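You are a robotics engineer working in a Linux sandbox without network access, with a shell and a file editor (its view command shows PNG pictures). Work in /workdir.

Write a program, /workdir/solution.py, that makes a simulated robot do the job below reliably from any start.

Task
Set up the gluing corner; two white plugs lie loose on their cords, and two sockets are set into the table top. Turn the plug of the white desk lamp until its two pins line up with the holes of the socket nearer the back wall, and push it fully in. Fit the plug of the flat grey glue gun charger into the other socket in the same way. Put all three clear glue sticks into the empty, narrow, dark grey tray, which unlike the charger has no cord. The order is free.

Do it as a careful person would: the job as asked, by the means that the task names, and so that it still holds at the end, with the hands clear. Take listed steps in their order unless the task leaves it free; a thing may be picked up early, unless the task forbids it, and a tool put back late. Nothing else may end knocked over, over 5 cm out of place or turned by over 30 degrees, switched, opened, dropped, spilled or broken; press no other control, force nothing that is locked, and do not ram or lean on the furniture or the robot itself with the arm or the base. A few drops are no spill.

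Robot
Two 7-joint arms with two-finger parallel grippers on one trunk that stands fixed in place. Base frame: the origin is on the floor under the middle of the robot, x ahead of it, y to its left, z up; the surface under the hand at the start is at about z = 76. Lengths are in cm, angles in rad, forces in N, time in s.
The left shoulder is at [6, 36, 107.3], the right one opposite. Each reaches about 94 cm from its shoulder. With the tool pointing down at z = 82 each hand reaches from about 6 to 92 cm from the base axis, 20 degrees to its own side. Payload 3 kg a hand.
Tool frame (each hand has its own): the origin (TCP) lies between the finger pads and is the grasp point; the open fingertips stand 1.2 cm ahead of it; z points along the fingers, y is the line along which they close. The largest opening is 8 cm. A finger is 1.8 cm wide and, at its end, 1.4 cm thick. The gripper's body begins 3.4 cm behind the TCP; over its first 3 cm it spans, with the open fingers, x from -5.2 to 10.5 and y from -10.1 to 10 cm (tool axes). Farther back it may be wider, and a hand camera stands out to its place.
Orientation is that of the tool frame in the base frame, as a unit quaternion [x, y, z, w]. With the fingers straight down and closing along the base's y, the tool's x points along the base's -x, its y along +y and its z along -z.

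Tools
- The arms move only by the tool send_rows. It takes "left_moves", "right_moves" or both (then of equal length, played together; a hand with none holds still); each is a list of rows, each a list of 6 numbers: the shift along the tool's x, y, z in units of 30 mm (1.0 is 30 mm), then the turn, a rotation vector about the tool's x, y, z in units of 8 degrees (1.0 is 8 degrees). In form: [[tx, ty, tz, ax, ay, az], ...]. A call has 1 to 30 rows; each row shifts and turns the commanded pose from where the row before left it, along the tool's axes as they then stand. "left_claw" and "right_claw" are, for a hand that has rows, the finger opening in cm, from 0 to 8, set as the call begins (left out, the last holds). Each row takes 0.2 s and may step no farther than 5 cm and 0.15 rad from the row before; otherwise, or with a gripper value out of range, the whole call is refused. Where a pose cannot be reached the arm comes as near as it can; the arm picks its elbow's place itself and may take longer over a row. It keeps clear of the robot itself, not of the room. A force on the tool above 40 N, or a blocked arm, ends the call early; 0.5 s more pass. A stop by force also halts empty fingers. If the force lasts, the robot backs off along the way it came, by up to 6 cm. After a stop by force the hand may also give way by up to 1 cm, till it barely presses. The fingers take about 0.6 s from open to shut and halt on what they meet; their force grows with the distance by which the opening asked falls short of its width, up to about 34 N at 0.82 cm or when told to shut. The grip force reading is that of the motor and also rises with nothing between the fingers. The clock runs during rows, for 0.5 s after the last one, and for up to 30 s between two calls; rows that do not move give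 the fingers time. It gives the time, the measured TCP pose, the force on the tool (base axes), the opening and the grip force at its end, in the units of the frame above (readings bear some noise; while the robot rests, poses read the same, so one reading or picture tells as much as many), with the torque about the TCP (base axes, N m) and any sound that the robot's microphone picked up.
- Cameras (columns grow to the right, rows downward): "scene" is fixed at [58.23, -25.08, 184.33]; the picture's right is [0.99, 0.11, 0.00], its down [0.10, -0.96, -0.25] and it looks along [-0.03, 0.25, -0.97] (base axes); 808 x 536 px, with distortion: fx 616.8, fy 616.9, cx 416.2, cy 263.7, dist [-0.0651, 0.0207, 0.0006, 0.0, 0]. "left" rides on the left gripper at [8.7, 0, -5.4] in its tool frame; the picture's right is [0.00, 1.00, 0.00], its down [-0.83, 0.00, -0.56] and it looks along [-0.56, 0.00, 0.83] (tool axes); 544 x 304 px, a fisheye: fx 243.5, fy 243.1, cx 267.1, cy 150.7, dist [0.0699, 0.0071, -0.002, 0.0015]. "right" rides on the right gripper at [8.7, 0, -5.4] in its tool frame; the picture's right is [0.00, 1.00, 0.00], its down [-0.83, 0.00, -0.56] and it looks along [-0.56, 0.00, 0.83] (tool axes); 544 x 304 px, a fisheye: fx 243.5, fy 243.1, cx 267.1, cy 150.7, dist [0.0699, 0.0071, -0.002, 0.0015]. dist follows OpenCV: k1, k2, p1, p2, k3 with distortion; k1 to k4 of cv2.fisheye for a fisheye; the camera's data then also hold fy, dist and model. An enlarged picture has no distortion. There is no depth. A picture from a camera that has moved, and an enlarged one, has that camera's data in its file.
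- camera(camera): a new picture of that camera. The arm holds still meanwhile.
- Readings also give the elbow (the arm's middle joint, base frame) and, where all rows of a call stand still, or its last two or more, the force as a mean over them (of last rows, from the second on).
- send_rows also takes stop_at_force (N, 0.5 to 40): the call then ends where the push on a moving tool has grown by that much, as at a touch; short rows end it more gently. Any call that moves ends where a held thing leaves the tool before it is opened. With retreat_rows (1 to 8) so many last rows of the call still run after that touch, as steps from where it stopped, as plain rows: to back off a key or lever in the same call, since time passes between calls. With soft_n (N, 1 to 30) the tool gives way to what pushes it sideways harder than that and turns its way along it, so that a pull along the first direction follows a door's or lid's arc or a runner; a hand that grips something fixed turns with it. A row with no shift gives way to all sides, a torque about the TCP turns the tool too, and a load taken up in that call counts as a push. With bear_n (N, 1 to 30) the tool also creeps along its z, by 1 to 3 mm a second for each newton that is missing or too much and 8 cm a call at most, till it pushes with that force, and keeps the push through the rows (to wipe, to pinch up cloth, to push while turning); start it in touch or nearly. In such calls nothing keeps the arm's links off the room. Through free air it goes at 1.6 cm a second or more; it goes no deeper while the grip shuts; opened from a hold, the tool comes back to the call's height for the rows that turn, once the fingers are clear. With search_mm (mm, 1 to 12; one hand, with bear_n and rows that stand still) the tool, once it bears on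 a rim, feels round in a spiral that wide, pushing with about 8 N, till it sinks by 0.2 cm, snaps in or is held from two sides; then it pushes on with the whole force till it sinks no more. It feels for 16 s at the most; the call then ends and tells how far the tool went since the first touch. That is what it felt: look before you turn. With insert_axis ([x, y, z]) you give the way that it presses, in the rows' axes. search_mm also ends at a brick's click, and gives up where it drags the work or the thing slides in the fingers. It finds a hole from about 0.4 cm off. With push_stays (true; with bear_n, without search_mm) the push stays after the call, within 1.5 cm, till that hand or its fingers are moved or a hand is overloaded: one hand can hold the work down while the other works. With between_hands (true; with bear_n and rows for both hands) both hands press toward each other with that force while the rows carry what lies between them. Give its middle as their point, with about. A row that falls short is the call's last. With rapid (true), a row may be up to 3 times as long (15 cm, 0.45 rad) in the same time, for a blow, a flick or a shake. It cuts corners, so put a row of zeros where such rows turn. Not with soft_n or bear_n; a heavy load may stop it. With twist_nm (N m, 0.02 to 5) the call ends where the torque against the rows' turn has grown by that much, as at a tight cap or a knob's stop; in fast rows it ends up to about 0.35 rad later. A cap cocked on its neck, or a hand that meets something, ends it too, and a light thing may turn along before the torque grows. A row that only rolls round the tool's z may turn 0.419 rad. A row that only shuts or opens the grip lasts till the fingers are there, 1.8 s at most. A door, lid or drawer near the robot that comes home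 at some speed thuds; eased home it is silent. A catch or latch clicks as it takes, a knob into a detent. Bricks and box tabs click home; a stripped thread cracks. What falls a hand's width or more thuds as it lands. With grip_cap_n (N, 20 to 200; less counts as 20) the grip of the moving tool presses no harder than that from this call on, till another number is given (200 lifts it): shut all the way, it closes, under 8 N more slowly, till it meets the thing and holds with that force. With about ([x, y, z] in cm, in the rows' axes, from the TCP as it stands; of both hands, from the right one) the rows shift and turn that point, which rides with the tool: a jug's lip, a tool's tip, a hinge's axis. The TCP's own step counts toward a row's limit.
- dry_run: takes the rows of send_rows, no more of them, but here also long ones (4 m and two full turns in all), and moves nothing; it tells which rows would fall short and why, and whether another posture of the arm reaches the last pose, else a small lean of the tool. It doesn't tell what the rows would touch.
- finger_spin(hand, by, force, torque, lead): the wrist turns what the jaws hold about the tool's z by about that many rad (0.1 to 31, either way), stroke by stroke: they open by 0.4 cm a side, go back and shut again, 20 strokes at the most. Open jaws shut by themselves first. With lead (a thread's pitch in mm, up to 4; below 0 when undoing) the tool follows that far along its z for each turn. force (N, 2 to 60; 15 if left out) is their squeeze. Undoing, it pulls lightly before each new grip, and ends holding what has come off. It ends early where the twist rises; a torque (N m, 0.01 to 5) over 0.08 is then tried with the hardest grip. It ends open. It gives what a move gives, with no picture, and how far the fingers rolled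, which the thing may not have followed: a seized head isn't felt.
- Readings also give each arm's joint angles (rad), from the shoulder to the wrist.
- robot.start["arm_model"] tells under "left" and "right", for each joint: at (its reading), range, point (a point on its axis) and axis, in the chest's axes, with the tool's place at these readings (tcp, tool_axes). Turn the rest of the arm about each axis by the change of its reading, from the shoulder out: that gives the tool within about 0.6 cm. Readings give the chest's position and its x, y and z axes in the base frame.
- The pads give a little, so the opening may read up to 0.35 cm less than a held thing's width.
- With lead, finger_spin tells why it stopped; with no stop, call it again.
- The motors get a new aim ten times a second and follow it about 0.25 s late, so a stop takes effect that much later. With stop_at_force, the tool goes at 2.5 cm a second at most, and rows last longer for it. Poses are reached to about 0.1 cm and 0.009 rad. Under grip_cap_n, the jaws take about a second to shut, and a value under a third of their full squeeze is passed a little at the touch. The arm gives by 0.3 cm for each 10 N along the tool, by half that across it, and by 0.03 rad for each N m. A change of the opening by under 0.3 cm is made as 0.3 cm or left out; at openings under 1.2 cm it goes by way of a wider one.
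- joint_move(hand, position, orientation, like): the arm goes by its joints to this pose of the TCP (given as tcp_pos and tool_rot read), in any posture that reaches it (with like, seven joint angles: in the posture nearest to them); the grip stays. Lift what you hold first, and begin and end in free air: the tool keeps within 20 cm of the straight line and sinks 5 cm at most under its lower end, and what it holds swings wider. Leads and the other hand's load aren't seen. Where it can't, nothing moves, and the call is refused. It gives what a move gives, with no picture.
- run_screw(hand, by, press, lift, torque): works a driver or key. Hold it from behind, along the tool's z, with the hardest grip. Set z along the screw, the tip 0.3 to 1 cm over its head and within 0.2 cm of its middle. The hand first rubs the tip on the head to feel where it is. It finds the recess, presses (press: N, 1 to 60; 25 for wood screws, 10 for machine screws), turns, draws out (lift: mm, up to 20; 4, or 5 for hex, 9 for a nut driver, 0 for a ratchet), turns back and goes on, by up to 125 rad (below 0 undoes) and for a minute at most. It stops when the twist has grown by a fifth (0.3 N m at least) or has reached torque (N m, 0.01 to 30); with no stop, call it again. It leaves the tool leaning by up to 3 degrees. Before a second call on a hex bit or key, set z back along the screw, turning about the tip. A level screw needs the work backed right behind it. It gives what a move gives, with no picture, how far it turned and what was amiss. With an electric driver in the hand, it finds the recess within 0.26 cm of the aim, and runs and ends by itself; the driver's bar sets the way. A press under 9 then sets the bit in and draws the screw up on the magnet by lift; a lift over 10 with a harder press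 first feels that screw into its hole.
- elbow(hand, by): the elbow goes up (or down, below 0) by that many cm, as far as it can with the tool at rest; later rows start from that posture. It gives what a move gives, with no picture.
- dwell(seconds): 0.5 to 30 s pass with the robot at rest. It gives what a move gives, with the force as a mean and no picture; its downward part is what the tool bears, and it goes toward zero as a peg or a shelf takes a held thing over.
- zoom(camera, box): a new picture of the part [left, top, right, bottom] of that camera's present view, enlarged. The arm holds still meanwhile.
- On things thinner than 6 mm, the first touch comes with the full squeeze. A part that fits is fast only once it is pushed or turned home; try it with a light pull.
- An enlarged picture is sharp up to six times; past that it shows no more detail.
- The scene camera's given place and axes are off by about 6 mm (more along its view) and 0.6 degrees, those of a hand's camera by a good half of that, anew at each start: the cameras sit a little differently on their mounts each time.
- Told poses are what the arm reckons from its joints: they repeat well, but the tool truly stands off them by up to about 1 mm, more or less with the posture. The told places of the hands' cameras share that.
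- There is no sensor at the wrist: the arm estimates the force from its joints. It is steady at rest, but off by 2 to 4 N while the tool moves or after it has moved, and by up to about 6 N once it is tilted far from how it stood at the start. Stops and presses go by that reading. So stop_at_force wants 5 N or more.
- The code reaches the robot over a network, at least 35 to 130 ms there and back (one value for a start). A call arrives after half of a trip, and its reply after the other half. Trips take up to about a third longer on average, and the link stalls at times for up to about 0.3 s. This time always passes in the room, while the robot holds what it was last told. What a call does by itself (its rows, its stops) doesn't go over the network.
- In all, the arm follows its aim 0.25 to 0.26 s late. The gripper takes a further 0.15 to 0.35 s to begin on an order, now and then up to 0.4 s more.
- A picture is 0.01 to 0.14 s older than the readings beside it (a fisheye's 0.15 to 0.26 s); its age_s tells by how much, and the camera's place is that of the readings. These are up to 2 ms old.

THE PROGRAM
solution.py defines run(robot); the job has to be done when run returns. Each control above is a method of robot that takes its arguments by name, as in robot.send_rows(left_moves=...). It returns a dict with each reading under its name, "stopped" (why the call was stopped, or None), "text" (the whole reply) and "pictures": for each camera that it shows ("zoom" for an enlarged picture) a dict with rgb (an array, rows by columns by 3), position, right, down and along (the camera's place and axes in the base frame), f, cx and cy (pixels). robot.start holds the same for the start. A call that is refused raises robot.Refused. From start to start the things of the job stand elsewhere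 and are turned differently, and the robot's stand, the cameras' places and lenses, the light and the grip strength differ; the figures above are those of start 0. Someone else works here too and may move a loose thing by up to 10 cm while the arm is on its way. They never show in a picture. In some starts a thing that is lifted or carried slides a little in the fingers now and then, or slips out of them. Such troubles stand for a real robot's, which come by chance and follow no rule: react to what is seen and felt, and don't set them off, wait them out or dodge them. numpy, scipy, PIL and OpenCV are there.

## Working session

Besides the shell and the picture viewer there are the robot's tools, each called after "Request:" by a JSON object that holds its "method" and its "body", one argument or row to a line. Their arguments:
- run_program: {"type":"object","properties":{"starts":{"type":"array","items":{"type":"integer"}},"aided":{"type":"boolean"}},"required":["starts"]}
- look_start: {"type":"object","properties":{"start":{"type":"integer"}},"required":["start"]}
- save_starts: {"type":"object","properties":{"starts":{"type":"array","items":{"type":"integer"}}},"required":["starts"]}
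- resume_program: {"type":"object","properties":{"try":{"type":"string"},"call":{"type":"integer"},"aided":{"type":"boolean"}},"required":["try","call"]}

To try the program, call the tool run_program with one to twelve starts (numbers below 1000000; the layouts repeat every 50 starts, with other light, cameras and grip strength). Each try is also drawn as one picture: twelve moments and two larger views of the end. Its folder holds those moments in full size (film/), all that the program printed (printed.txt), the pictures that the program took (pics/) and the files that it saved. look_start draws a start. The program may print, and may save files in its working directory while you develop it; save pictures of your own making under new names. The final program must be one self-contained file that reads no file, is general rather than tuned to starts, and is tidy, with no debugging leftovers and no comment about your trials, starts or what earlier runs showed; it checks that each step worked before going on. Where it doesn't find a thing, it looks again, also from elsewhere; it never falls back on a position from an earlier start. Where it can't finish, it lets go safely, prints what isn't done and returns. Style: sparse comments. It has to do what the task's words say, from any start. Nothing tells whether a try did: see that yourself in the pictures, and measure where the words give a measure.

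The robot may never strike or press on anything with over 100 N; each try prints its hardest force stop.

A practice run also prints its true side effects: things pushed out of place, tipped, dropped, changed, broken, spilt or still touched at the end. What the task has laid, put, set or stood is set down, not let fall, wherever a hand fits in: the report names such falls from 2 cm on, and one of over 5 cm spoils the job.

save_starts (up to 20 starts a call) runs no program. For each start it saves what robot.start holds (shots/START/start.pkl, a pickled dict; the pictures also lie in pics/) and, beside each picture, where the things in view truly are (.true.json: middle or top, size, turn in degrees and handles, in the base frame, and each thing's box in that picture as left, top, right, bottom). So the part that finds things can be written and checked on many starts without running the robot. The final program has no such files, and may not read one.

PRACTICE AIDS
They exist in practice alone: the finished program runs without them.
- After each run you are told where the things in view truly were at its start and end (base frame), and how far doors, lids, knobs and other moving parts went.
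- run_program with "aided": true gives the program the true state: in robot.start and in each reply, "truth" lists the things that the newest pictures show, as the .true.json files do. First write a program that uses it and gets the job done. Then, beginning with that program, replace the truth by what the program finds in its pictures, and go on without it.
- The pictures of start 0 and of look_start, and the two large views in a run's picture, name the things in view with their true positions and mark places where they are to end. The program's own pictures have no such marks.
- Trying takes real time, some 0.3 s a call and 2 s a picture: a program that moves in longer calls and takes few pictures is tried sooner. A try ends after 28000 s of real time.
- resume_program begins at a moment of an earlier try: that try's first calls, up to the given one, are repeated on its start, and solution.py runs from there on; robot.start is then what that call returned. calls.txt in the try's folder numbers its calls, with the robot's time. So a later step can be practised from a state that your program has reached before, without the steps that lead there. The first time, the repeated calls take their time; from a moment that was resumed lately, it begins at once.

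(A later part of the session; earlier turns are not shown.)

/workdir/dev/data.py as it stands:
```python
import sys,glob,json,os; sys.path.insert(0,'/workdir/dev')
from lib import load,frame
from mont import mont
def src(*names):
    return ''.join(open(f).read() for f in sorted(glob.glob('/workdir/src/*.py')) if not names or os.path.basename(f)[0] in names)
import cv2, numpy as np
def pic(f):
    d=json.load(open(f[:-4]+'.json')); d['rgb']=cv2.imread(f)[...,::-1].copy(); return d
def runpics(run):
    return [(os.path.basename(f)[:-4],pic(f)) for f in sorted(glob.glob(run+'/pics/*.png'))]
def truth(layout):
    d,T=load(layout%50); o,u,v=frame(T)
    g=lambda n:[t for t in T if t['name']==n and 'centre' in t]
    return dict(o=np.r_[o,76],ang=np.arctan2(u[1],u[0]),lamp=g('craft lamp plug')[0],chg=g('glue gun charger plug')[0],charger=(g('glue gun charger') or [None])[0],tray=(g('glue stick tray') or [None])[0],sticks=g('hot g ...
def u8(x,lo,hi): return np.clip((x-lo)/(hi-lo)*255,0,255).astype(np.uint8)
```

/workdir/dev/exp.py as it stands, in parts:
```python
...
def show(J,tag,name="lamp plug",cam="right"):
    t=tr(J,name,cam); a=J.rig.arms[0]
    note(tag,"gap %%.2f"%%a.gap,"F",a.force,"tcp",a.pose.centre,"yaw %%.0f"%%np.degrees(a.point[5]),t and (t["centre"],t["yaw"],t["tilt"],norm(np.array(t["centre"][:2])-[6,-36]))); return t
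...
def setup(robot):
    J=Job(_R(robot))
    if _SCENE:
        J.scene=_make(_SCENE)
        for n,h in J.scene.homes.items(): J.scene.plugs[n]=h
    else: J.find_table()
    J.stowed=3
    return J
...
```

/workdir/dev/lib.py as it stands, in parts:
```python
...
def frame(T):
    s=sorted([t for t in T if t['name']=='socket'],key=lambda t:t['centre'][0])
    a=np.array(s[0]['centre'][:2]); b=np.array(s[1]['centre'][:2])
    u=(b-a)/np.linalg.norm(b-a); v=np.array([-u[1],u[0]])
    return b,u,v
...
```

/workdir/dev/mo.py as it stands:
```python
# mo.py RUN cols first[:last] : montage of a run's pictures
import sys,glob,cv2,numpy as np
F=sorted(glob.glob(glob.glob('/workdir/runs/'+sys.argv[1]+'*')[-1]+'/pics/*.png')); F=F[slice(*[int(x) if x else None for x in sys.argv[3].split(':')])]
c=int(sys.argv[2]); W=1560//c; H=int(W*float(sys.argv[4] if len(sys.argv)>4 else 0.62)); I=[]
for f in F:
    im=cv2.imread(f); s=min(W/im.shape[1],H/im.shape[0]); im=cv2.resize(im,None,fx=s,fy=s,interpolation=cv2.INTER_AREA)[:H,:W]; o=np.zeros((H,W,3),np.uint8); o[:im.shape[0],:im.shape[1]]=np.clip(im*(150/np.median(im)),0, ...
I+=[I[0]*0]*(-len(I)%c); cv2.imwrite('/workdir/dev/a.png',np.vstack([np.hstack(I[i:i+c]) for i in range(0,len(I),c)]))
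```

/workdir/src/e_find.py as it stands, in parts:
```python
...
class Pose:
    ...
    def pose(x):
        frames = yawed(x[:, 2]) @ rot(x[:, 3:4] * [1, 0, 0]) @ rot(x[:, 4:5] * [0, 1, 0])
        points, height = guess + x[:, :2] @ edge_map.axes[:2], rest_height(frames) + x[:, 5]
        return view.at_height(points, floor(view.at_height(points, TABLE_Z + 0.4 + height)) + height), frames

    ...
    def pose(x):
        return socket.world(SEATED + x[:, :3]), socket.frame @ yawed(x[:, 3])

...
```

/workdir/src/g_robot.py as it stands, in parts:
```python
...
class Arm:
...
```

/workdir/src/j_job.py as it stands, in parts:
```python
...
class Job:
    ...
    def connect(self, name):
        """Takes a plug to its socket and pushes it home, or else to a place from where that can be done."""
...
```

View /workdir/dev/a.png

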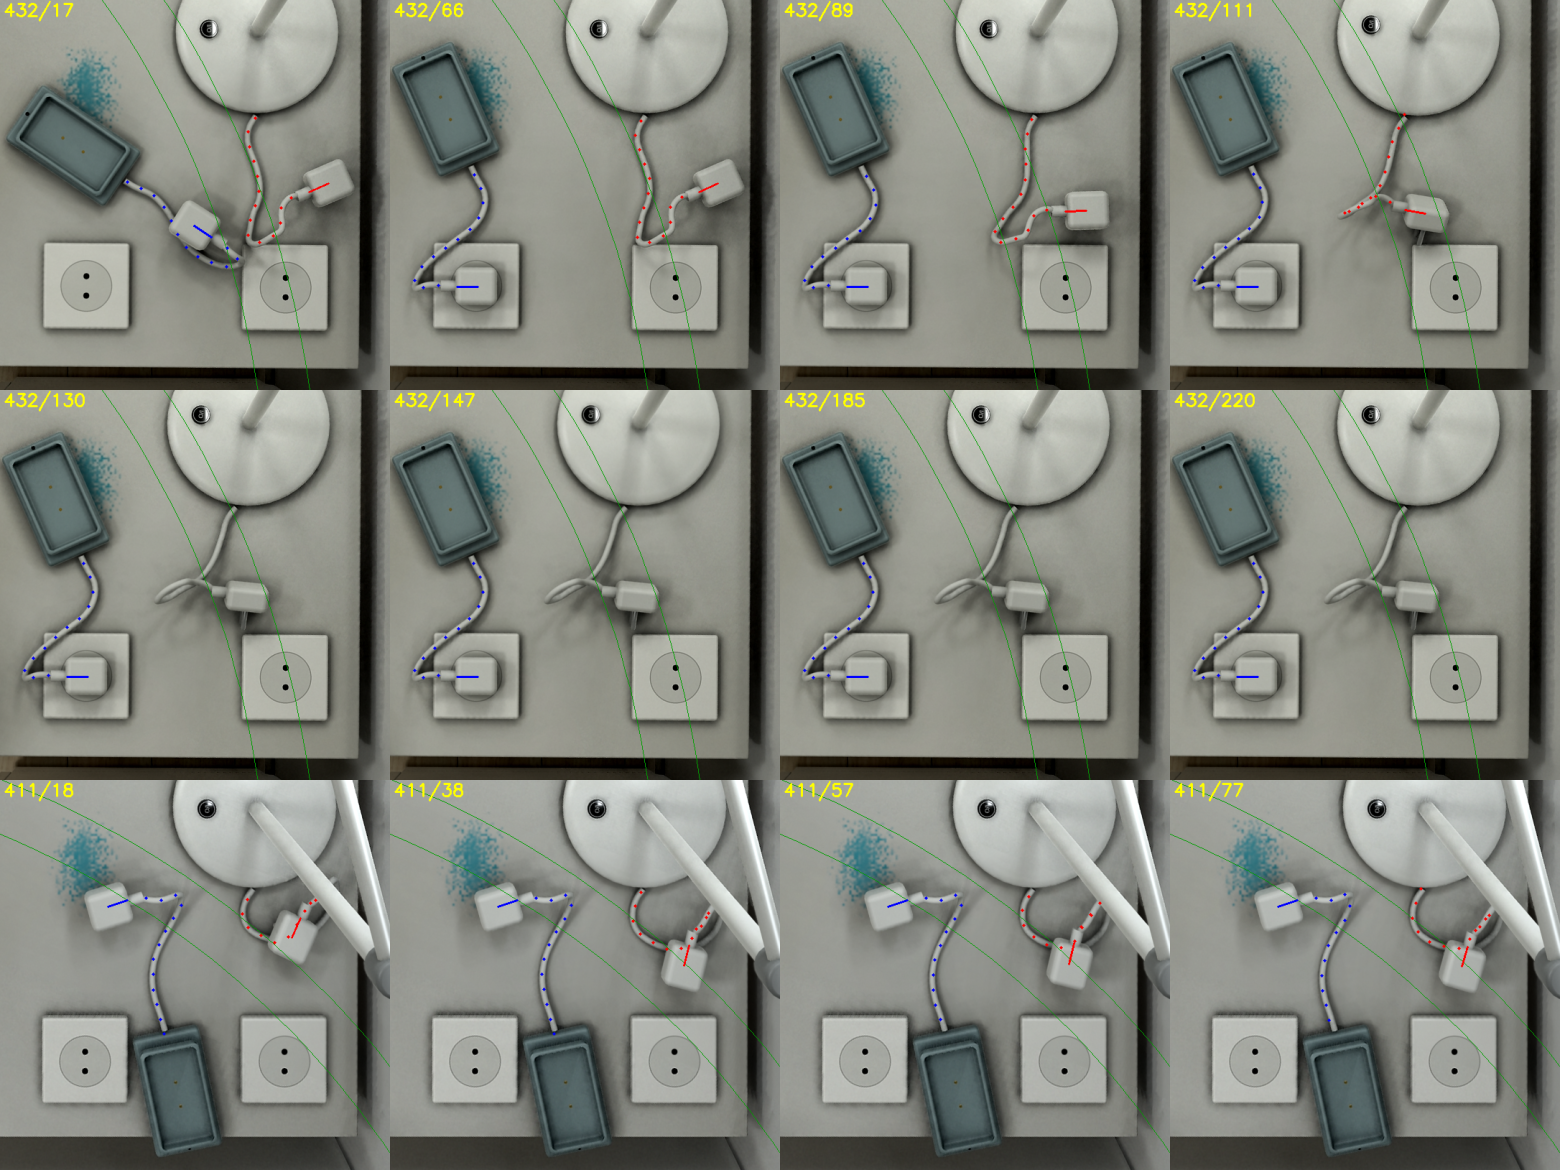

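```bash
cd /workdir && cat > dev/e1.py <<'E'
def run(robot):
    J=setup(robot); a=J.rig.arms[0]; S=J.scene
    send=Arm.send
    def spy(self,*x,**k):
        r=send(self,*x,**k); show(J,"roll %.0f"%np.degrees(np.arcsin(a.pose.frame[2,1]))); return r
    Arm.send=spy
    J.connect("lamp")
E
python3 dev/exp.py dev/e1.py 028_start432 4
```

```text
(no output)
```

Request:
{"method": "resume_program", "body": {
  "try": "028_start432",
  "call": 114,
  "aided": true
}}

```text
start 432: the program ran to its end; ended at 232 s after 22 calls; force stops 0; side effects: none; picture: runs/029_start432/film.png
truly, at the start (base frame, cm): glue gun charger plug middle [84.4, -9.8, 78.1], turned 56.0 degrees; socket middle [73.9, -15.4, 75.8], turned -92.0 degrees; craft lamp plug middle [97.4, -6.0, 78.1], turned -68.0 degrees; socket middle [93.4, -16.0, 75.8], turned -92.0 degrees; hot glue stick middle [40.2, 8.0, 76.3], turned 5.0 degrees; glue stick tray top [29.7, 20.7, 76.2], turned -110.0 degrees; hot glue stick middle [46.2, -6.8, 76.3], turned -5.0 degrees; hot glue stick middle [38.9, 24.9, 76.3], turned -92.0 degrees; silicone glue mat middle [58.8, 27.6, 76.1], turned -89.0 degrees; lamp arm middle [86.0, 30.9, 117.2], turned to -60.0 degrees (shut -60.0, open 60.0); polishing cloth middle [70.6, -51.5, 88.3], its own corners [[58.2, -38.1, 88.3], [57.1, -63.0, 88.3], [82.3, -64.4, 88.3], [83.4, -39.5, 88.4]], 100% lying open; glue gun switch middle [38.8, 53.1, 89.1], slid to 0.0 (shut 0.0, open 0.7); spray paint button middle [91.3, -38.9, 104.4], slid to -0.0 (shut 0.0, open 0.2); silver spray paint middle [91.3, -38.9, 95.8], turned -92.0 degrees; glue gun charger middle [72.9, -1.7, 77.0], turned -36.0 degrees; cordless glue gun middle [38.7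, 49.3, 82.4], turned -92.0 degrees
truly, at the end (base frame, cm): glue gun charger plug middle [73.9, -15.4, 77.2], turned -91.0 degrees; socket middle [73.9, -15.4, 75.8], turned -92.0 degrees; craft lamp plug middle [89.3, -9.1, 77.8], turned -100.0 degrees; socket middle [93.4, -16.0, 75.8], turned -92.0 degrees; hot glue stick middle [40.2, 8.0, 76.3], turned 5.0 degrees; glue stick tray top [29.7, 20.7, 76.2], turned -110.0 degrees; hot glue stick middle [46.2, -6.8, 76.3], turned -5.0 degrees; hot glue stick middle [38.9, 24.9, 76.3], turned -92.0 degrees; craft lamp cord middle [84.7, -5.6, 78.2]; glue gun switch middle [38.8, 53.1, 89.1], slid to 0.0 (shut 0.0, open 0.7); glue gun charger cord middle [71.5, -11.1, 77.2]; craft lamp middle [90.3, 8.9, 95.9], turned -99.0 degrees; lamp key middle [85.5, 9.6, 78.0], slid to -0.0 (shut 0.0, open 0.2); glue gun charger middle [71.3, 1.9, 77.0], turned -67.0 degrees; cordless glue gun middle [38.7, 49.3, 82.4], turned -92.0 degrees; silver spray paint middle [91.3, -38.9, 95.8], turned -92.0 degrees
truly, parts that move: lamp arm turns from -60 (shut) to 60 (open) degrees: -60 at the start, -60 to -60 on the way, -60 at the end; glue gun switch slides from 0 (shut) to 7 (open) mm: 0 at the start, 0 to 0 on the way, 0 at the end; spray paint button slides from 0 (shut) to 2 (open) mm: -0 at the start, -0 to -0 on the way, -0 at the end; lamp key slides from 0 (shut) to 2 (open) mm: -0 at the start, -0 to -0 on the way, -0 at the end
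```

```bash
cd /workdir && cut -c1-170 runs/029*/log.txt; python3 dev/mo.py 029 4 -8:
```

```text
[0 0s] endings 6.15 ((174 49.00 33.18 [-16.45 9.50]) (-186 21.96 21.96 [-1.60 3.59]) (-6 6.15 6.15 [-1.60 3.59]) (354 33.91 28.80 [-16.45 9.50]))
[0 0s] plan right 20.52 grasp [0.34 0.00 0.37] 43.25 skew 0.00 goal [-6.19 7.13 2.27] turn 0.00
[0 0s] travel right [90.48 -8.53 85.81] 0.00
[2 216s] roll 8 gap 5.80 F [1.70 -2.00 -1.70] tcp [90.42 -8.57 85.82] yaw 10 ((90.20 -9.50 78.00) -85.00 62 88.27)
[3 216s] calibrate right [-0.05 0.13 0.11] [-0.25 0.07 0.20] 0.73
[4 216s] plug seen [-0.02 -0.18 0.11] 0.45 61.33
[4 216s]       TRUTH craft lamp plug err [-0.05 -0.09 -0.01] z 78.00 yaw err -0.96 tilt 61.33 true 62
[4 216s] plan right 19.71 grasp [0.34 0.00 0.37] 43.25 skew 0.00 goal [-6.21 6.95 2.27] turn 0.00
[6 221s] roll 8 gap 5.51 F [0.60 -1.30 -1.80] tcp [90.47 -8.71 81.94] yaw 9 ((90.40 -9.50 77.90) -88.00 65 88.46)
[8 223s] roll 8 gap 5.51 F [-0.80 -0.20 2.10] tcp [90.38 -8.52 79.19] yaw 9 ((91.20 -8.90 78.40) -172.00 90 89.41)
[10 225s] roll 9 gap 4.36 F [0.08 -0.69 1.08] tcp [90.36 -8.61 79.14] yaw 9 ((91.30 -8.60 78.40) -170.00 91 89.59)
[10 225s] carry cost 15.16 0.34 turn -15.19
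[12 227s] roll -19 gap 4.36 F [1.10 -1.80 -4.20] tcp [87.33 -8.93 82.12] yaw -6 ((88.40 -8.70 81.60) -134.00 65 86.80)
[14 228s] roll -19 gap 4.36 F [2.50 -1.50 -2.80] tcp [87.30 -9.07 79.91] yaw -6 ((88.30 -8.80 79.30) -134.00 65 86.68)
[16 230s] roll -19 gap 5.04 F [1.43 -2.06 -2.20] tcp [87.31 -9.09 79.91] yaw -6 ((89.10 -9.00 77.90) -112.00 71 87.38)
[18 231s] roll -19 gap 5.04 F [0.50 -2.20 -3.10] tcp [87.25 -9.05 86.86] yaw -6 ((89.30 -9.10 77.80) -100.00 70 87.54)
```

View /workdir/dev/a.png

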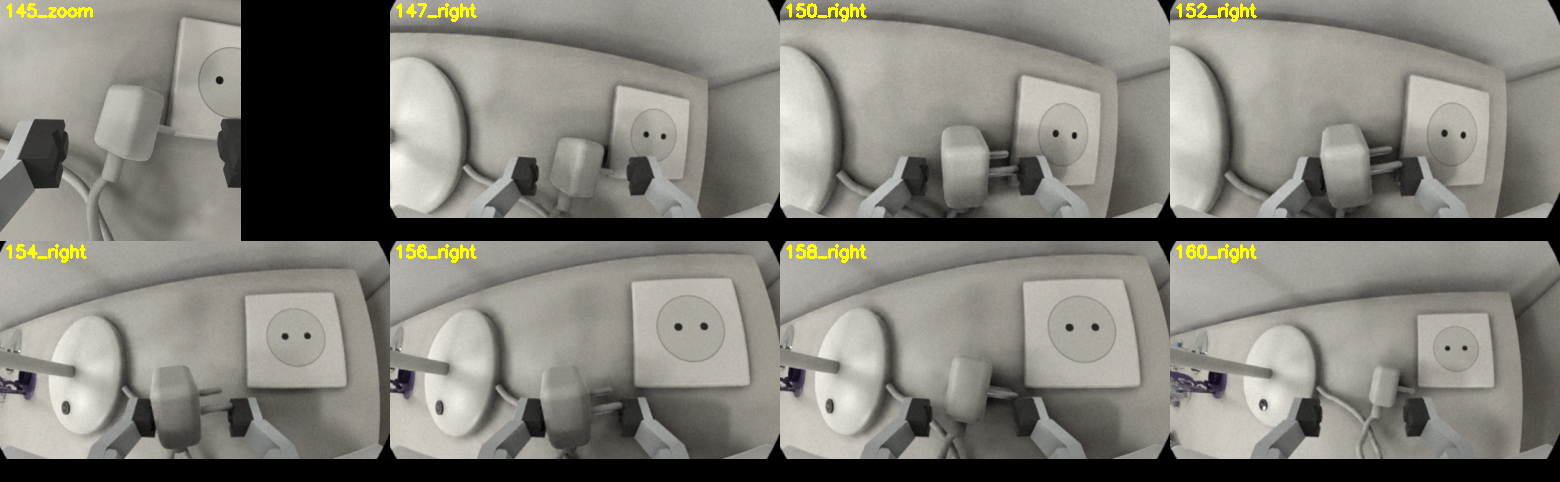

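```bash
cd /workdir && wc -l src/*.py && cat src/j_job.py
```

```text
    89 src/a_geom.py
    89 src/b_kin.py
   118 src/c_cam.py
   165 src/d_fit.py
   401 src/e_find.py
   125 src/f_cord.py
   211 src/g_robot.py
   295 src/h_plan.py
   266 src/i_scene.py
   678 src/j_job.py
  2437 total
# ---------------------------------------------------------------- the job

AT_EDGE = np.array([-5.0, 0, -0.55])
LOOKOUTS = [(-62, 8), (-62, 40), (-38, 40), (-38, 8), (-14, 10)]
STICK_COUNT = 3
EASY_REACH = 79.0


def difference(a, b):
    return norm(a.centre - b.centre), norm(rotvec(a.frame.T @ b.frame))


def roll_of(plug):
    """How far a plug is rolled about its cord."""
    return np.arctan2(-plug.frame[2, 0], plug.frame[2, 2])


def righted(plug, most=0.12):
    """The plug rolled back toward upright, by default only by what is too small to be measured."""
    return Pose(plug.centre, plug.frame @ rot([0, -np.clip(roll_of(plug), -most, most), 0]), plug.score)


class Load:
    """A thing in a hand: its pose in the tool frame, and where it was picked up."""

    def __init__(self, plan, held, blocks):
        self.arm, self.handling, self.held, self.blocks = plan.arm, plan.handling, held, blocks
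        self.origin, self.left_at, self.wrist = self.pose, None, self.arm.joints[6]

    @property
    def pose(self):
        return self.arm.pose.carrying(self.held)

    def tool_at(self, pose):
        return pose.carrying(self.held.inverse())

    def route(self, goals):
        goal, path = plan_carry(self.arm, self.blocks, self.handling, self.held.inverse(), goals)
        if not goal:
            raise Setback("the thing cannot be carried there in this grasp")
        return goal, path

    def carry(self, path, height, shift=(0, 0, 0)):
        """Follows a planned path, but ends above its goal, and shifted if there is room for that."""
        arm, paths = self.arm, np.array([path, path])
        paths[:, -1, :3] += height * UP + np.outer([1, 0], shift)
        paths[:, -2, :2], paths[:, -2, 2] = paths[:, -1, :2], paths[:, -2:, 2].max(1)
        (cost,), _ = play(arm.chain, arm.joints[None], paths[:1], self.blocks, arm.gap)
        if not arm.follow(paths[int(cost >= BLOCKED)], pace=0.6):
            raise Setback("the thing slipped or was held back")


class Job:
    def __init__(self, robot):
        self.rig = Rig(robot)
        self.scene = self.load = None
        self.stowed, self.failures, self.fetches = 0, collections.Counter(), collections.Counter()
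        self.handlings = {name: copy.deepcopy(PLUG) for name in PLUGS}
        self.jams = []

    # -- getting about

    def travel(self, arm, target, claw=None, without=()):
        gap = arm.gap if claw is None else claw
        costs, _, paths = plan_travel(arm, self.scene.blocks(*without), waypoint(target.centre, target.frame)[None], gap)
        note("travel", arm.name, target.centre, costs[0])  # dbg
        if costs[0] >= BLOCKED:
            raise Setback("there is no clear way for the arm")
        if not arm.follow(paths[0], claw):
            raise Setback("the arm met something on its way")

    def park(self, arm, again=True):
        """Takes an arm to a place where it hides little from the overhead camera."""
        spots = [(40, 48, 106), (30, 56, 106), (42, 34, 108), (24, 62, 104), (48, 58, 108), (32, 40, 108)]
        targets = np.array([(x, arm.side * y, z, 0, 0, np.pi + arm.side * 0.26) for x, y, z in spots])
        costs, joints, paths = plan_travel(arm, self.scene.blocks(), targets, arm.gap)
        centres, radii = arm.chain.links(joints)
        centres = np.concatenate([centres, targets[:, None, :3] + 6 * UP], 1)
        eye = self.rig.overhead.wide.position
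        rays = unit(self.scene.area() - eye)
        offside = norm(np.cross((centres - eye)[:, :, None], rays))
        hidden = (offside < np.r_[radii + 1, 11][:, None]).any(1).mean(1)
        best = (costs + 60 * hidden + 0.1 * np.arange(len(spots))).argmin()
        if costs[best] > 5 or hidden[best] > 0.02: note("park", arm.name, best, costs, hidden)  # dbg
        if norm(targets[best, :3] - arm.pose.centre) > 1.5 and (costs[best] >= BLOCKED or not arm.follow(paths[best])):
            if again:
                arm.unwind()
                self.park(arm, False)

    def settle(self, arm, target):
        for _ in range(2):
            if norm(arm.pose.centre - target.centre) > 0.08 or difference(arm.pose, target)[1] > 0.015:
                arm.go(target.centre, target.frame, pace=0.5)

    # -- looking

    def find_table(self):
        camera = self.rig.overhead
        for attempt in range(3):
            for guess in table_candidates([camera.picture()])[:1 + attempt]:
                view = camera.zoom(guess.world([-SOCKET_SPACING / 2, 0, 0]), 17)
                far, near = (fit_socket(view, socket, 1.2) for socket in Scene(guess).sockets.values())
                note("table", guess.score, far.score, near.score)  # dbg
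                if min(far.score, near.score) > 0.25 and far.score + near.score > 0.85:
                    self.scene = Scene(Pose(far.centre, yawed(bearing(far.centre - near.centre))))
                    return
            for arm in self.rig.arms:
                arm.go([38 - 4 * attempt, arm.side * (46 + 8 * attempt), 108])
        raise Setback("the sockets cannot be seen")

    def measure_sockets(self):
        """Places the sockets by the hand camera, and corrects the overhead camera by them."""
        arm, scene = self.rig.arms[0], self.scene
        middle = scene.table.world([-SOCKET_SPACING / 2, 0, 0])
        out = bearing(middle - arm.chain.shoulder)
        self.travel(arm, Pose(middle - 9 * heading(out) + 18 * UP, tool_frame(out + np.pi, -0.35)), 6.0)
        arm.camera.calibrate()
        found = [fit_socket(arm.camera.zoom(socket.centre, 8), socket, 3.0) for socket in scene.sockets.values()]
        note("sockets", [s.score for s in found])  # dbg
        check("socket", found[0].centre), check("socket", found[1].centre)  # dbg
        if min(socket.score for socket in found) < 0.3:
            return
        camera = self.rig.overhead
        seen = camera.present().project([socket.centre for socket in scene.sockets.values()])
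        foot = np.r_[arm.camera.present().position[:2], PLATE_Z]
        real = np.array([socket.centre - foot for socket in found])
        real = foot + real * SOCKET_SPACING / norm(real[0] - real[1])
        check("socket", real[0]), check("socket", real[1])  # dbg
        scale = np.array([0.6, 0.6, 1.0, 0.01, 0.01, 0.01])

        def misfit(x):
            view = camera.wide.corrected(*np.split(x * scale, 2))
            return np.r_[(view.project(real) - seen).ravel() * view.pixel(middle) / 0.1, x]

        camera.shift, camera.turn = np.split(optimize.least_squares(misfit, np.zeros(6)).x * scale, 2)
        frame = yawed(bearing(real[0] - real[1]))
        scene.place(Pose(real.mean(0) + frame[:, 0] * SOCKET_SPACING / 2, frame))
        scene.read_lamp([arm.camera.picture()])

    def survey(self):
        for arm in self.rig.arms:
            self.park(arm)
        camera = self.rig.overhead
        views = Survey(camera, camera.tiles(self.scene.area(), 0.08))
        self.scene.read_lamp(views)
        self.scene.read_boxes(views)
        self.scene.read_plugs(views)
        for name, plug in self.scene.plugs.items(): check(name + " plug", plug.world([0, 0, -0.95]), plug.frame)  # dbg
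        self.scene.read_sticks(views, 0.8 * (self.stowed >= STICK_COUNT))
        dump("survey", views=list(views), scene=self.scene)  # dbg

    def missing(self):
        """The readers for what is still needed but has not been seen."""
        scene = self.scene
        if len(scene.plugs) < len(PLUGS):
            yield scene.read_plugs
        if self.stowed < STICK_COUNT and not scene.tray:
            yield scene.read_boxes
        if self.stowed < STICK_COUNT and not scene.sticks:
            yield functools.partial(scene.read_sticks, least=0)

    def search(self, lookout):
        """Looks for what is missing with the nearer hand's camera, above the fingers in its picture."""
        spot, area = self.scene.table.world([*lookout, 0]), self.scene.area()
        arm, other = sorted(self.rig.arms, key=lambda arm: norm(spot - arm.chain.shoulder))
        out = bearing(spot - arm.chain.shoulder)
        self.park(other)
        self.travel(arm, Pose(spot - 6 * heading(out) + 26 * UP, tool_frame(out + np.pi)), 6.0)
        arm.camera.calibrate()
        views = Survey(arm.camera, arm.camera.tiles(area[norm(area - spot) < 18], 0.08))
        views[0].size = views[0].size * [1, 0.7]
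        for read in self.missing():
            read(views)
        note("searched", lookout, list(self.missing()) == [])  # dbg
        dump("search", views=list(views), scene=self.scene)  # dbg

    def look_at_plug(self, arm, plug):
        arm.camera.calibrate()
        view = arm.camera.zoom(plug.centre, 6)
        dump("plug", view=view, plug=plug, scene=self.scene)  # dbg
        found = fit_plug(view, plug.centre, 1.6, self.scene, bearing(plug.frame[:, 0]))
        for socket in self.scene.sockets.values():
            if norm((socket.centre - plug.centre)[:2]) < 2:
                plugged = fit_plugged(view, socket)
                found = plugged if plugged.score > found.score - 0.05 else found
        note("plug seen", found.centre - plug.centre, found.score, np.degrees(found.tilt))  # dbg
        check("plug", found.world([0, 0, -0.95]), found.frame)  # dbg
        if found.score < 0.3:
            self.scene.mirages.append(plug.centre)
            raise Setback("the plug is not where it was")
        return righted(found)

    def inspect(self, plug):
        """Looks at a plug from the side."""
        arm = self.rig.arms[0]
        out = (plug.centre - arm.chain.shoulder) * [1, 1, 0]
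        back = unit(out) * max(norm(out) - EASY_REACH + 6, 6)
        self.travel(arm, Pose(plug.centre - back + 12 * UP, tool_frame(bearing(-out), -0.2)), 6.0)
        return self.look_at_plug(arm, plug)

    def look_at_held_plug(self, felt=None):
        arm, held = self.load.arm, self.load.held
        if not 3.1 < arm.gap < 3.9:
            raise Setback("the plug is not squarely in the fingers")
        view = arm.camera.zoom(self.load.pose.centre, 3.8)
        floor = float(self.scene.floor(self.load.pose.centre)) + 0.1
        dump("held", view=view, tool=arm.pose, held=held, floor=floor, gap=arm.gap, felt=felt)  # dbg
        self.load.held = fit_held_plug(view, arm.pose, held, floor, felt)
        note("held", self.load.held.centre, "was", held.centre, np.degrees(rotvec(self.load.held.frame @ held.frame.T)), self.load.held.score)  # dbg
        check("plug", self.load.pose.world([0, 0, -0.95]), self.load.pose.frame)  # dbg

    def look_at_stick(self, arm, stick):
        arm.camera.calibrate()
        views = Survey(None, [arm.camera.zoom(stick.centre, 10)])
        dump("stick", view=views[0], stick=stick, scene=self.scene)  # dbg
        top = TopView(views, stick.centre, 0.0, (-11, 11), (-11, 11), 0.1)
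        found = [other for other in self.scene.sticks_in(top, views, 3, [stick]) if segment_gap(other, stick) < 2]
        if not found:
            self.scene.mirages.append(stick.centre)
            raise Setback("the glue stick is not where it was")
        along = found[0].local(stick.centre)[0]
        if 0.7 < abs(along) < 2:
            found[0].centre = found[0].world([along / 2, 0, 0])
        check("stick", found[0].centre, found[0].frame)  # dbg
        return found[0]

    # -- handling

    def take(self, thing, choose, look, without=()):
        """Goes over a thing, looks at it again and grasps it; returns the plan, if there is one."""
        for looks in range(3):
            plan = choose(thing)
            if plan is None:
                return None
            arm, tool = plan.arm, thing.carrying(plan.grasp)
            tool.frame = yawed(plan.skew) @ tool.frame
            note("plan", arm.name, plan.cost, "grasp", plan.grasp.centre, np.degrees(np.arcsin(plan.grasp.frame[2, 0])), "skew", np.degrees(plan.skew), "goal", self.scene.table.local(plan.goal.centre), "turn", np.degrees(plan.goal.turn))  # dbg
            shift, turn = difference(arm.pose, tool.raised(HOVER))
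            if looks and shift < 3 and turn < 0.5:
                break
            for other in self.rig.arms:
                if other is not arm and other.pose.centre[2] < TABLE_Z + 27:
                    self.park(other)
            self.travel(arm, tool.raised(HOVER), max(plan.handling.opening, 5.8), without)
            if looks < 2:
                thing = look(arm, thing)
        arm.go(tool.centre + 3 * UP, tool.frame, plan.handling.opening, pace=0.5)
        reached = arm.go(tool.centre, tool.frame, pace=0.4, stop_at_force=12)
        if not reached and arm.pose.centre[2] > tool.centre[2] + 0.5:
            raise Setback("the fingers came down on something")
        arm.grip(0)
        self.load = Load(plan, arm.pose.inverse().carrying(tool.carrying(plan.grasp.inverse())),
                         self.scene.blocks(*without))
        return plan

    def let_go(self):
        load, self.load = self.load, None
        load.left_at = load.pose
        load.arm.grip(load.handling.release)
        load.arm.go(load.arm.pose.centre + HOVER * UP, pace=0.5)

    def set_down(self, goals):
        """Leaves the thing in hand on the table, at the best of some places."""
        _, path = self.load.route(goals)
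        self.load.carry(path, 2.5)
        self.load.arm.go(path[-1, :3], pace=0.3, stop_at_force=10)
        self.let_go()

    def put_back(self, goals=()):
        """Sets down what the hand holds, where it was picked up or at one of these places near there."""
        load, arm = self.load, self.load.arm
        arm.grip(0)
        if arm.gap < 0.25:
            return
        home = min(goals_at(load.pose, load.origin), key=lambda goal: abs(arm.joints[6] - load.wrist - goal.turn))
        least = min((goal.cost for goal in goals), default=0)
        goals = [Goal(goal, goal.cost - least, goal.turn + home.turn) for goal in goals]
        if goals or norm(load.pose.centre - home.centre) > 0.5:
            try:
                return self.set_down([*goals, Goal(home, 20, home.turn)])
            except Setback:
                arm.go(arm.pose.centre + (home.centre - load.pose.centre)[2] * UP, pace=0.3, stop_at_force=10)
        self.let_go()

    def recover(self):
        """Puts back what a hand still holds, and lifts the hands off the table."""
        if self.load:
            self.put_back()
        self.load = None
        for arm in self.rig.arms:
            if arm.pose.centre[2] < TABLE_Z + 8:
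                arm.go(arm.pose.centre + HOVER * UP, pace=0.5)

    # -- plugs

    def plug_goals(self, endings, plug):
        """The ways for a plug into its socket: upright, a little aslant, or pivoted at the plate's edge first."""
        outward, across, _ = self.scene.table.frame.T
< truncated lines 311-405 >
....take, choose=functools.partial(self.plan_plug, blocks, name, endings),
                                 look=self.look_at_plug, without=own)
        plan = take(righted(scene.plugs[name])) or take(self.inspect(scene.plugs[name]))
        load = self.load
        self.fetches[name] += not (plan and plan.goal.ending)
        if not plan:
            return self.tug(name, blocks)
        try:
            if plan.goal.ending:
                plan.grasp.score += 2
                self.plug_in(name, endings)
            else:
                self.set_down([plan.goal])
        except Setback:
            if self.load and norm((load.origin.centre - load.arm.chain.shoulder)[:2]) > EASY_REACH + 5:
                self.put_back(self.handier_goals(load.arm, blocks, name, endings, load.origin))
            raise
        finally:
            scene.moved(name, load.pose if self.load else load.left_at)

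    def plug_in(self, name, endings):
        arm, load, socket = self.load.arm, self.load, self.scene.sockets[name]
        self.look_at_held_plug()
        if norm(load.held.centre) > 2.2:
            raise Setback("the fingers hold the plug too near its edge")
        arm.go(arm.pose.centre + 2.5 * UP, pace=0.5)
        self.look_at_held_plug()
        for _ in range(6):
            goal, path = load.route(self.plug_goals(endings, load.pose))
            seat = goal.ending.seat
            endings = [Ending(seat, 0.0, seat, 0.0, NOWHERE)]
            note("pivot" if goal.facing.any() else "seat", "tilt", np.degrees(goal.tilt), "via", self.scene.table.local(goal.via))  # dbg
            if goal.facing.any():
                self.pivot(socket, goal, path)
            elif self.align(socket, goal, path) and self.insert(name, seat):
                return
            else:
                arm.go(arm.pose.centre + 3 * UP, pace=0.3)
                self.look_at_held_plug()
        raise Setback("the pins do not find the holes")

    def pivot(self, socket, goal, path):
        """Turns the plug in the fingers: the plate's edge holds its pins back while the hand moves over them."""
        load, arm = self.load, self.load.arm
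        load.carry(path, 2)
        self.look_at_held_plug()
        grasp, seat = load.held.inverse(), goal.ending.seat
        frames, costs = lean_costs(arm, load.blocks, seat.world([grasp.centre]), goal.facing)
        beyond = rot(0.25 * socket.frame[:, 1])
        shares = np.r_[0, np.linspace(0, 1, 7)][:, None]
        tools, plugs = (rot(shares * rotvec(beyond @ end @ start.T)) @ start
                        for start, end in ((arm.pose.frame, frames[costs.argmin()]), (load.pose.frame, seat.frame)))
        pins = socket.world(AT_EDGE + np.outer([0, 0.7, 0.85, 0.95, 0.95, 0.95, 0.95, 0.95], [1, 0, 0]))
        path = np.concatenate([[arm.point], waypoint(pins + plugs @ (grasp.centre - PIN_ENDS), tools)])
        path[:, 5] = np.unwrap(path[:, 5])
        arm.follow(path, pace=0.3)
        arm.nudge(np.zeros(3)); note("pivoted", arm.force, arm.pose.centre - path[-1, :3], "lean", np.degrees(np.arcsin(tools[[0, -1], 2, 0])), "rel", np.degrees(rotvec(tools[-1].T @ plugs[-1] @ load.held.frame.T)))  # dbg
        likely = tools[-1].T @ plugs[-1]
        load.held = Pose(-likely @ grasp.centre, likely)
        arm.go(arm.pose.centre - 1.0 * socket.frame[:, 0], pace=0.3)
        arm.go(arm.pose.centre + 3 * UP, pace=0.3)
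        self.look_at_held_plug(Pose(socket.world(AT_EDGE - [0.1, 0, 0]), socket.frame))

    def align(self, socket, goal, path):
        """Brings the pins just over the holes, as the hand camera sees both; False if the plug slipped too far."""
        load, arm = self.load, self.load.arm
        planned = load.tool_at(goal)
        lens = planned.world(arm.camera.place) - goal.centre
        ahead, lift = unit(planned.frame[:, 0] * [1, 1, 0]), 5.0
        shadow = max(dot(lens, ahead) + (2 - dot(lens, ahead)) * (lens[2] + lift + 1.2) / (lens[2] + z) for z in (-1.2, 1.2))
        load.carry(path, lift, -ahead * np.clip(shadow + 2.7, 0, 5))
        view = arm.camera.zoom(socket.centre, 5.5)
        dump("socket", view=view, socket=socket)  # dbg
        found = fit_socket(view, socket, 0.8)
        note("socket seen", found.centre - socket.centre, np.degrees(rotvec(found.frame @ socket.frame.T))[2], found.score)  # dbg
        check("socket", found.centre)  # dbg
        shift = (found.centre - socket.centre) * (found.score > 0.3)
        goal.ending.seat.centre += shift
        for height in (1.5, 0.5):
            self.look_at_held_plug()
            target = load.tool_at(goal)
            if norm(rotvec(target.frame.T @ planned.frame)) > 0.14:
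                return False
            target.frame = rot(rotvec(target.frame @ planned.frame.T) * [0.5, 0.5, 1]) @ planned.frame
            pins = goal.world(PIN_ENDS) + shift + (PIN_LENGTH + height) * UP
            target.centre = pins - target.frame @ load.held.world(PIN_ENDS)
            arm.go(target.centre, target.frame, pace=0.4)
        self.settle(arm, target)
        return True

    def push(self, arm, rest, limit):
        """Pushes down up to a force, giving way sideways, and eases off again; True if something snapped in."""
        aim, give, side, snapped = arm.pose.centre[2], 1 / 60, np.zeros(3), False
        for _ in range(14):
            push = arm.force - rest
            if push[2] > (22 if snapped else limit):
                break
            give *= 0.4 if dot(push, side) < -16 else 1
            side, step = push * [1, 1, 0], np.clip((36 - push[2]) / 30, 0.1, 0.4)
            reply = arm.nudge(np.clip(give * side, -0.2, 0.2) - step * UP)
            aim, snapped = aim - step, snapped or "snap" in reply["text"]
            note("push", arm.pose.centre[2], arm.force - rest, snapped)  # dbg
            if reply["stopped"]:
                return snapped
        arm.nudge((arm.pose.centre[2] - aim) * UP)
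        note("eased", arm.pose.centre[2], arm.force - rest)  # dbg
        return snapped

    def insert(self, name, seat):
        """Feels the pins into the holes and pushes the plug home; False if the holes were missed."""
        scene, load, arm = self.scene, self.load, self.load.arm
        depth = lambda: seat.centre[2] + PIN_LENGTH - load.pose.centre[2]
        arm.nudge(np.zeros(3))
        rest = arm.force
        heard = arm.nudge(-1.6 * UP, stop_at_force=10)["text"]
        note("touch", depth(), arm.force - rest)  # dbg
        if depth() < -0.6:
            raise Setback("something lies on the socket")
        if depth() < 0.45:
            heard += arm.send(np.zeros((2, 6)), bear_n=12, search_mm=5, insert_axis=(-UP @ arm.pose.frame).tolist())["text"]
            note("search", depth(), arm.force - rest)  # dbg
        straight = abs(load.held.inverse().centre[1]) < 0.9
        snapped = self.push(arm, rest, 0 if depth() < 0.35 else 33 if straight else 14) or "snap" in heard
        self.look_at_held_plug()
        reached = depth()
        note("end", reached, arm.force - rest, snapped)  # dbg
        if not snapped and reached < 0.5:
            return False
        self.let_go()
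        if (not snapped or reached < PIN_LENGTH - 0.22) and not self.press(arm, name, seat, snapped):
            self.jams.append(seat)
            raise Setback("the plug does not go fully in")
        scene.homes[name] = seat
        return True

    def press(self, arm, name, seat, snapped):
        """Pushes a plug that stands in its holes home with the shut fingertips; True if it got there."""
        top = seat.world(SEATED)
        tool, tip = plan_press(arm, self.scene.blocks(name + " plug"), top)
        if not tool:
            raise Setback("the top of the plug is out of reach")
        note("press lean", np.degrees(tool.tilt) - 180)  # dbg
        self.travel(arm, tool.raised(4), 0.0)
        self.settle(arm, tool.raised(PIN_LENGTH + 0.3))
        arm.nudge(np.zeros(3))
        rest = arm.force
        heard = arm.nudge(-(PIN_LENGTH + 0.3) * UP, stop_at_force=10)["text"]
        note("press touch", arm.pose.world(tip) - top, arm.force - rest)  # dbg
        snapped = self.push(arm, rest, 33) or snapped or "snap" in heard
        felt = arm.pose.world(tip)[2] - top[2]
        note("pressed", arm.pose.world(tip) - top, snapped)  # dbg
        arm.go(arm.pose.centre + 2 * UP, pace=0.5)
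        arm.go(arm.pose.centre + 5 * UP, claw=PLUG.opening, pace=0.5)
        seen = fit_plugged(arm.camera.zoom(top, 5), self.scene.sockets[name])
        note("press seen", seen.centre - seat.centre, seen.score); check("plug", seen.world([0, 0, -0.95]), seen.frame)  # dbg
        return seen.score > 0.25 and min(felt, seen.centre[2] - seat.centre[2]) < (0.25 if snapped else 0.12)

    # -- glue sticks

    def tray_goals(self, stick):
        tray = self.scene.tray
        local = [0, (-0.7, 0.7, 0)[self.stowed % 3], -0.3 + 0.75 * (self.stowed > 0)]
        return [goal for turn in (0, np.pi) for goal in goals_at(stick, Pose(tray.world(local), tray.frame @ yawed(turn)))]

    def staging_goals(self, blocks, stick):
        """Bare places toward the tray, for a stick that cannot be brought into it in one grasp."""
        scene, goals = self.scene, []
        for far, way, turn in itertools.product((7, 13, 22), np.arange(8) * np.pi / 4, (-0.6, 0, 0.6)):
            pose = Pose(stick.centre + far * heading(way), yawed(turn) @ stick.frame)
            line = pose.world(np.outer([-5, 0, 5], [1, 0, 0]))
            if scene.bare(line).all() and all(scene.vacant(blocks, point, 5.0) for point in line):
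                goals.append(Goal(pose, 0.3 * norm(pose.centre - scene.tray.centre), turn))
        return goals

    def plan_stick(self, stick):
        scene, arms, goals = self.scene, self.rig.arms, self.tray_goals(stick)
        blocks, tray = scene.blocks("tray"), [Block(scene.tray, -TRAY_HALF, TRAY_HALF)]
        for staging in (False, True):
            goals = self.staging_goals(blocks + tray, stick) if staging else goals
            for handling, skews in ((STICK, [0]), (STICK_NARROW, [0]), (STICK_ASKEW, [-20, 20, -40, 40])):
                plan = goals and plan_move(arms, blocks, handling, stick, goals, np.radians(skews), container=tray)
                if plan:
                    return plan
        plan = plan_move(arms, blocks, STICK_NARROW, stick, self.tray_goals(stick))
        scene.mirages += [stick.centre] * (plan is None)
        return plan

    def stow(self, stick):
        scene = self.scene
        plan = self.take(stick, self.plan_stick, self.look_at_stick, ("tray",))
        if not plan:
            raise Setback("no grasp was found")
        arm, load = plan.arm, self.load
        if not 0.25 < arm.gap < 1.0:
            raise Setback("the glue stick is not in the fingers")
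        if flat_gap(scene.tray, TRAY_HALF, plan.goal.centre) > 0:
            return self.set_down([plan.goal])
        load.held.centre[1] = 0
        goal, path = load.route(self.tray_goals(load.pose))
        load.carry(path, 3.5)
        view = arm.camera.zoom(scene.tray.centre, 11)
        dump("tray", view=view, tray=scene.tray, tool=arm.pose, held=load.held, scene=scene)  # dbg
        tray = fit_tray(view, scene.tray, (4, 2))
        note("tray", tray.centre - scene.tray.centre, tray.score, arm.gap)  # dbg
        check("tray", tray.centre, tray.frame)  # dbg
        check("stick", load.pose.centre, load.pose.frame)  # dbg
        if tray.score < 0.5 or norm(tray.centre - scene.tray.centre) > 1.5:
            scene.tray = None
            raise Setback("the tray is not where it was")
        target = load.tool_at(tray.carrying(scene.tray.inverse().carrying(goal)))
        scene.tray = tray
        self.settle(arm, target.raised(2.5))
        arm.go(target.centre, target.frame, pace=0.3, stop_at_force=10)
        self.let_go()
        dump("stowed", view=arm.camera.zoom(scene.tray.centre, 9), tray=tray, tool=arm.pose)  # dbg
        self.stowed += 1

    def stow_sticks(self):
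        for stick in self.scene.sticks[:max(STICK_COUNT - self.stowed, 1)]:
            self.stow(stick)
            self.failures["sticks"] = 0

    # -- the whole job

    def hindrance(self, name):
        """How much the other plug, its cord and the charger are in this one's way."""
        scene, plug, socket = self.scene, self.scene.plugs[name], self.scene.sockets[name]
        points = [point for other in scene.plugs if other != name and not scene.seated(other)
                  for point in (scene.plugs[other].centre, *scene.cords[other])]
        if not points:
            return 0.0
        gaps = cKDTree(np.array(points)[:, :2]).query(np.array([socket.centre, plug.centre, *scene.cords[name]])[:, :2])[0]
        covered = name == "lamp" and scene.charger_gap(np.array([socket.centre, *scene.cords[name]])) < 1
        tangled = (gaps[1:].min() < 1) * norm(plug.centre - socket.centre)
        return 0.8 * (gaps[0] < 3.5) + 0.3 * (gaps[1] < 3.5) + covered + 0.04 * tangled

    def steps(self):
        """What can be done next, each with its rank and name."""
        scene, steps = self.scene, []
        if scene.sticks and scene.tray and self.stowed < STICK_COUNT + 2:
            steps.append((0.0, "sticks", self.stow_sticks))
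        for k, name in enumerate(PLUGS):
            if name in scene.plugs and not scene.seated(name):
                steps.append((0.1 + 0.1 * k + self.hindrance(name), name, functools.partial(self.connect, name)))
        return [(rank + 0.6 * self.failures[name], name, act) for rank, name, act in steps if self.failures[name] < 6]

    def next_step(self):
        self.survey()
        for lookout in LOOKOUTS:
            if not self.steps() and any(self.missing()):
                with contextlib.suppress(Setback):
                    self.search(lookout)
        return min(self.steps(), default=None)

    def undone(self):
        left = [f"the {name}'s plug is not in its socket" for name in PLUGS
                if not (self.scene and self.scene.seated(name))]
        return left + ["not all glue sticks are in the tray"] * (self.stowed < STICK_COUNT)

    def work(self):
        self.find_table()
        self.measure_sockets()
        for _, name, act in itertools.islice(iter(self.next_step, None), 24):
            note("STEP", name)  # dbg
            try:
                act()
            except Setback as setback:
                print(f"Setback ({name}): {setback}")
                note("SETBACK", setback)  # dbg
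                self.failures[name] += 1
                self.recover()
                if self.failures[name] == 3:
                    for arm in self.rig.arms:
                        arm.unwind()
        dump("final", view=self.rig.overhead.zoom(self.scene.table.world([-20, 10, 0]), 26))  # dbg


def run(robot):
    job = Job(robot)
    try:
        job.work()
    except Setback as setback:
        print("Giving up:", setback)
        job.recover()
    for line in job.undone():
        print("Not done:", line)
```

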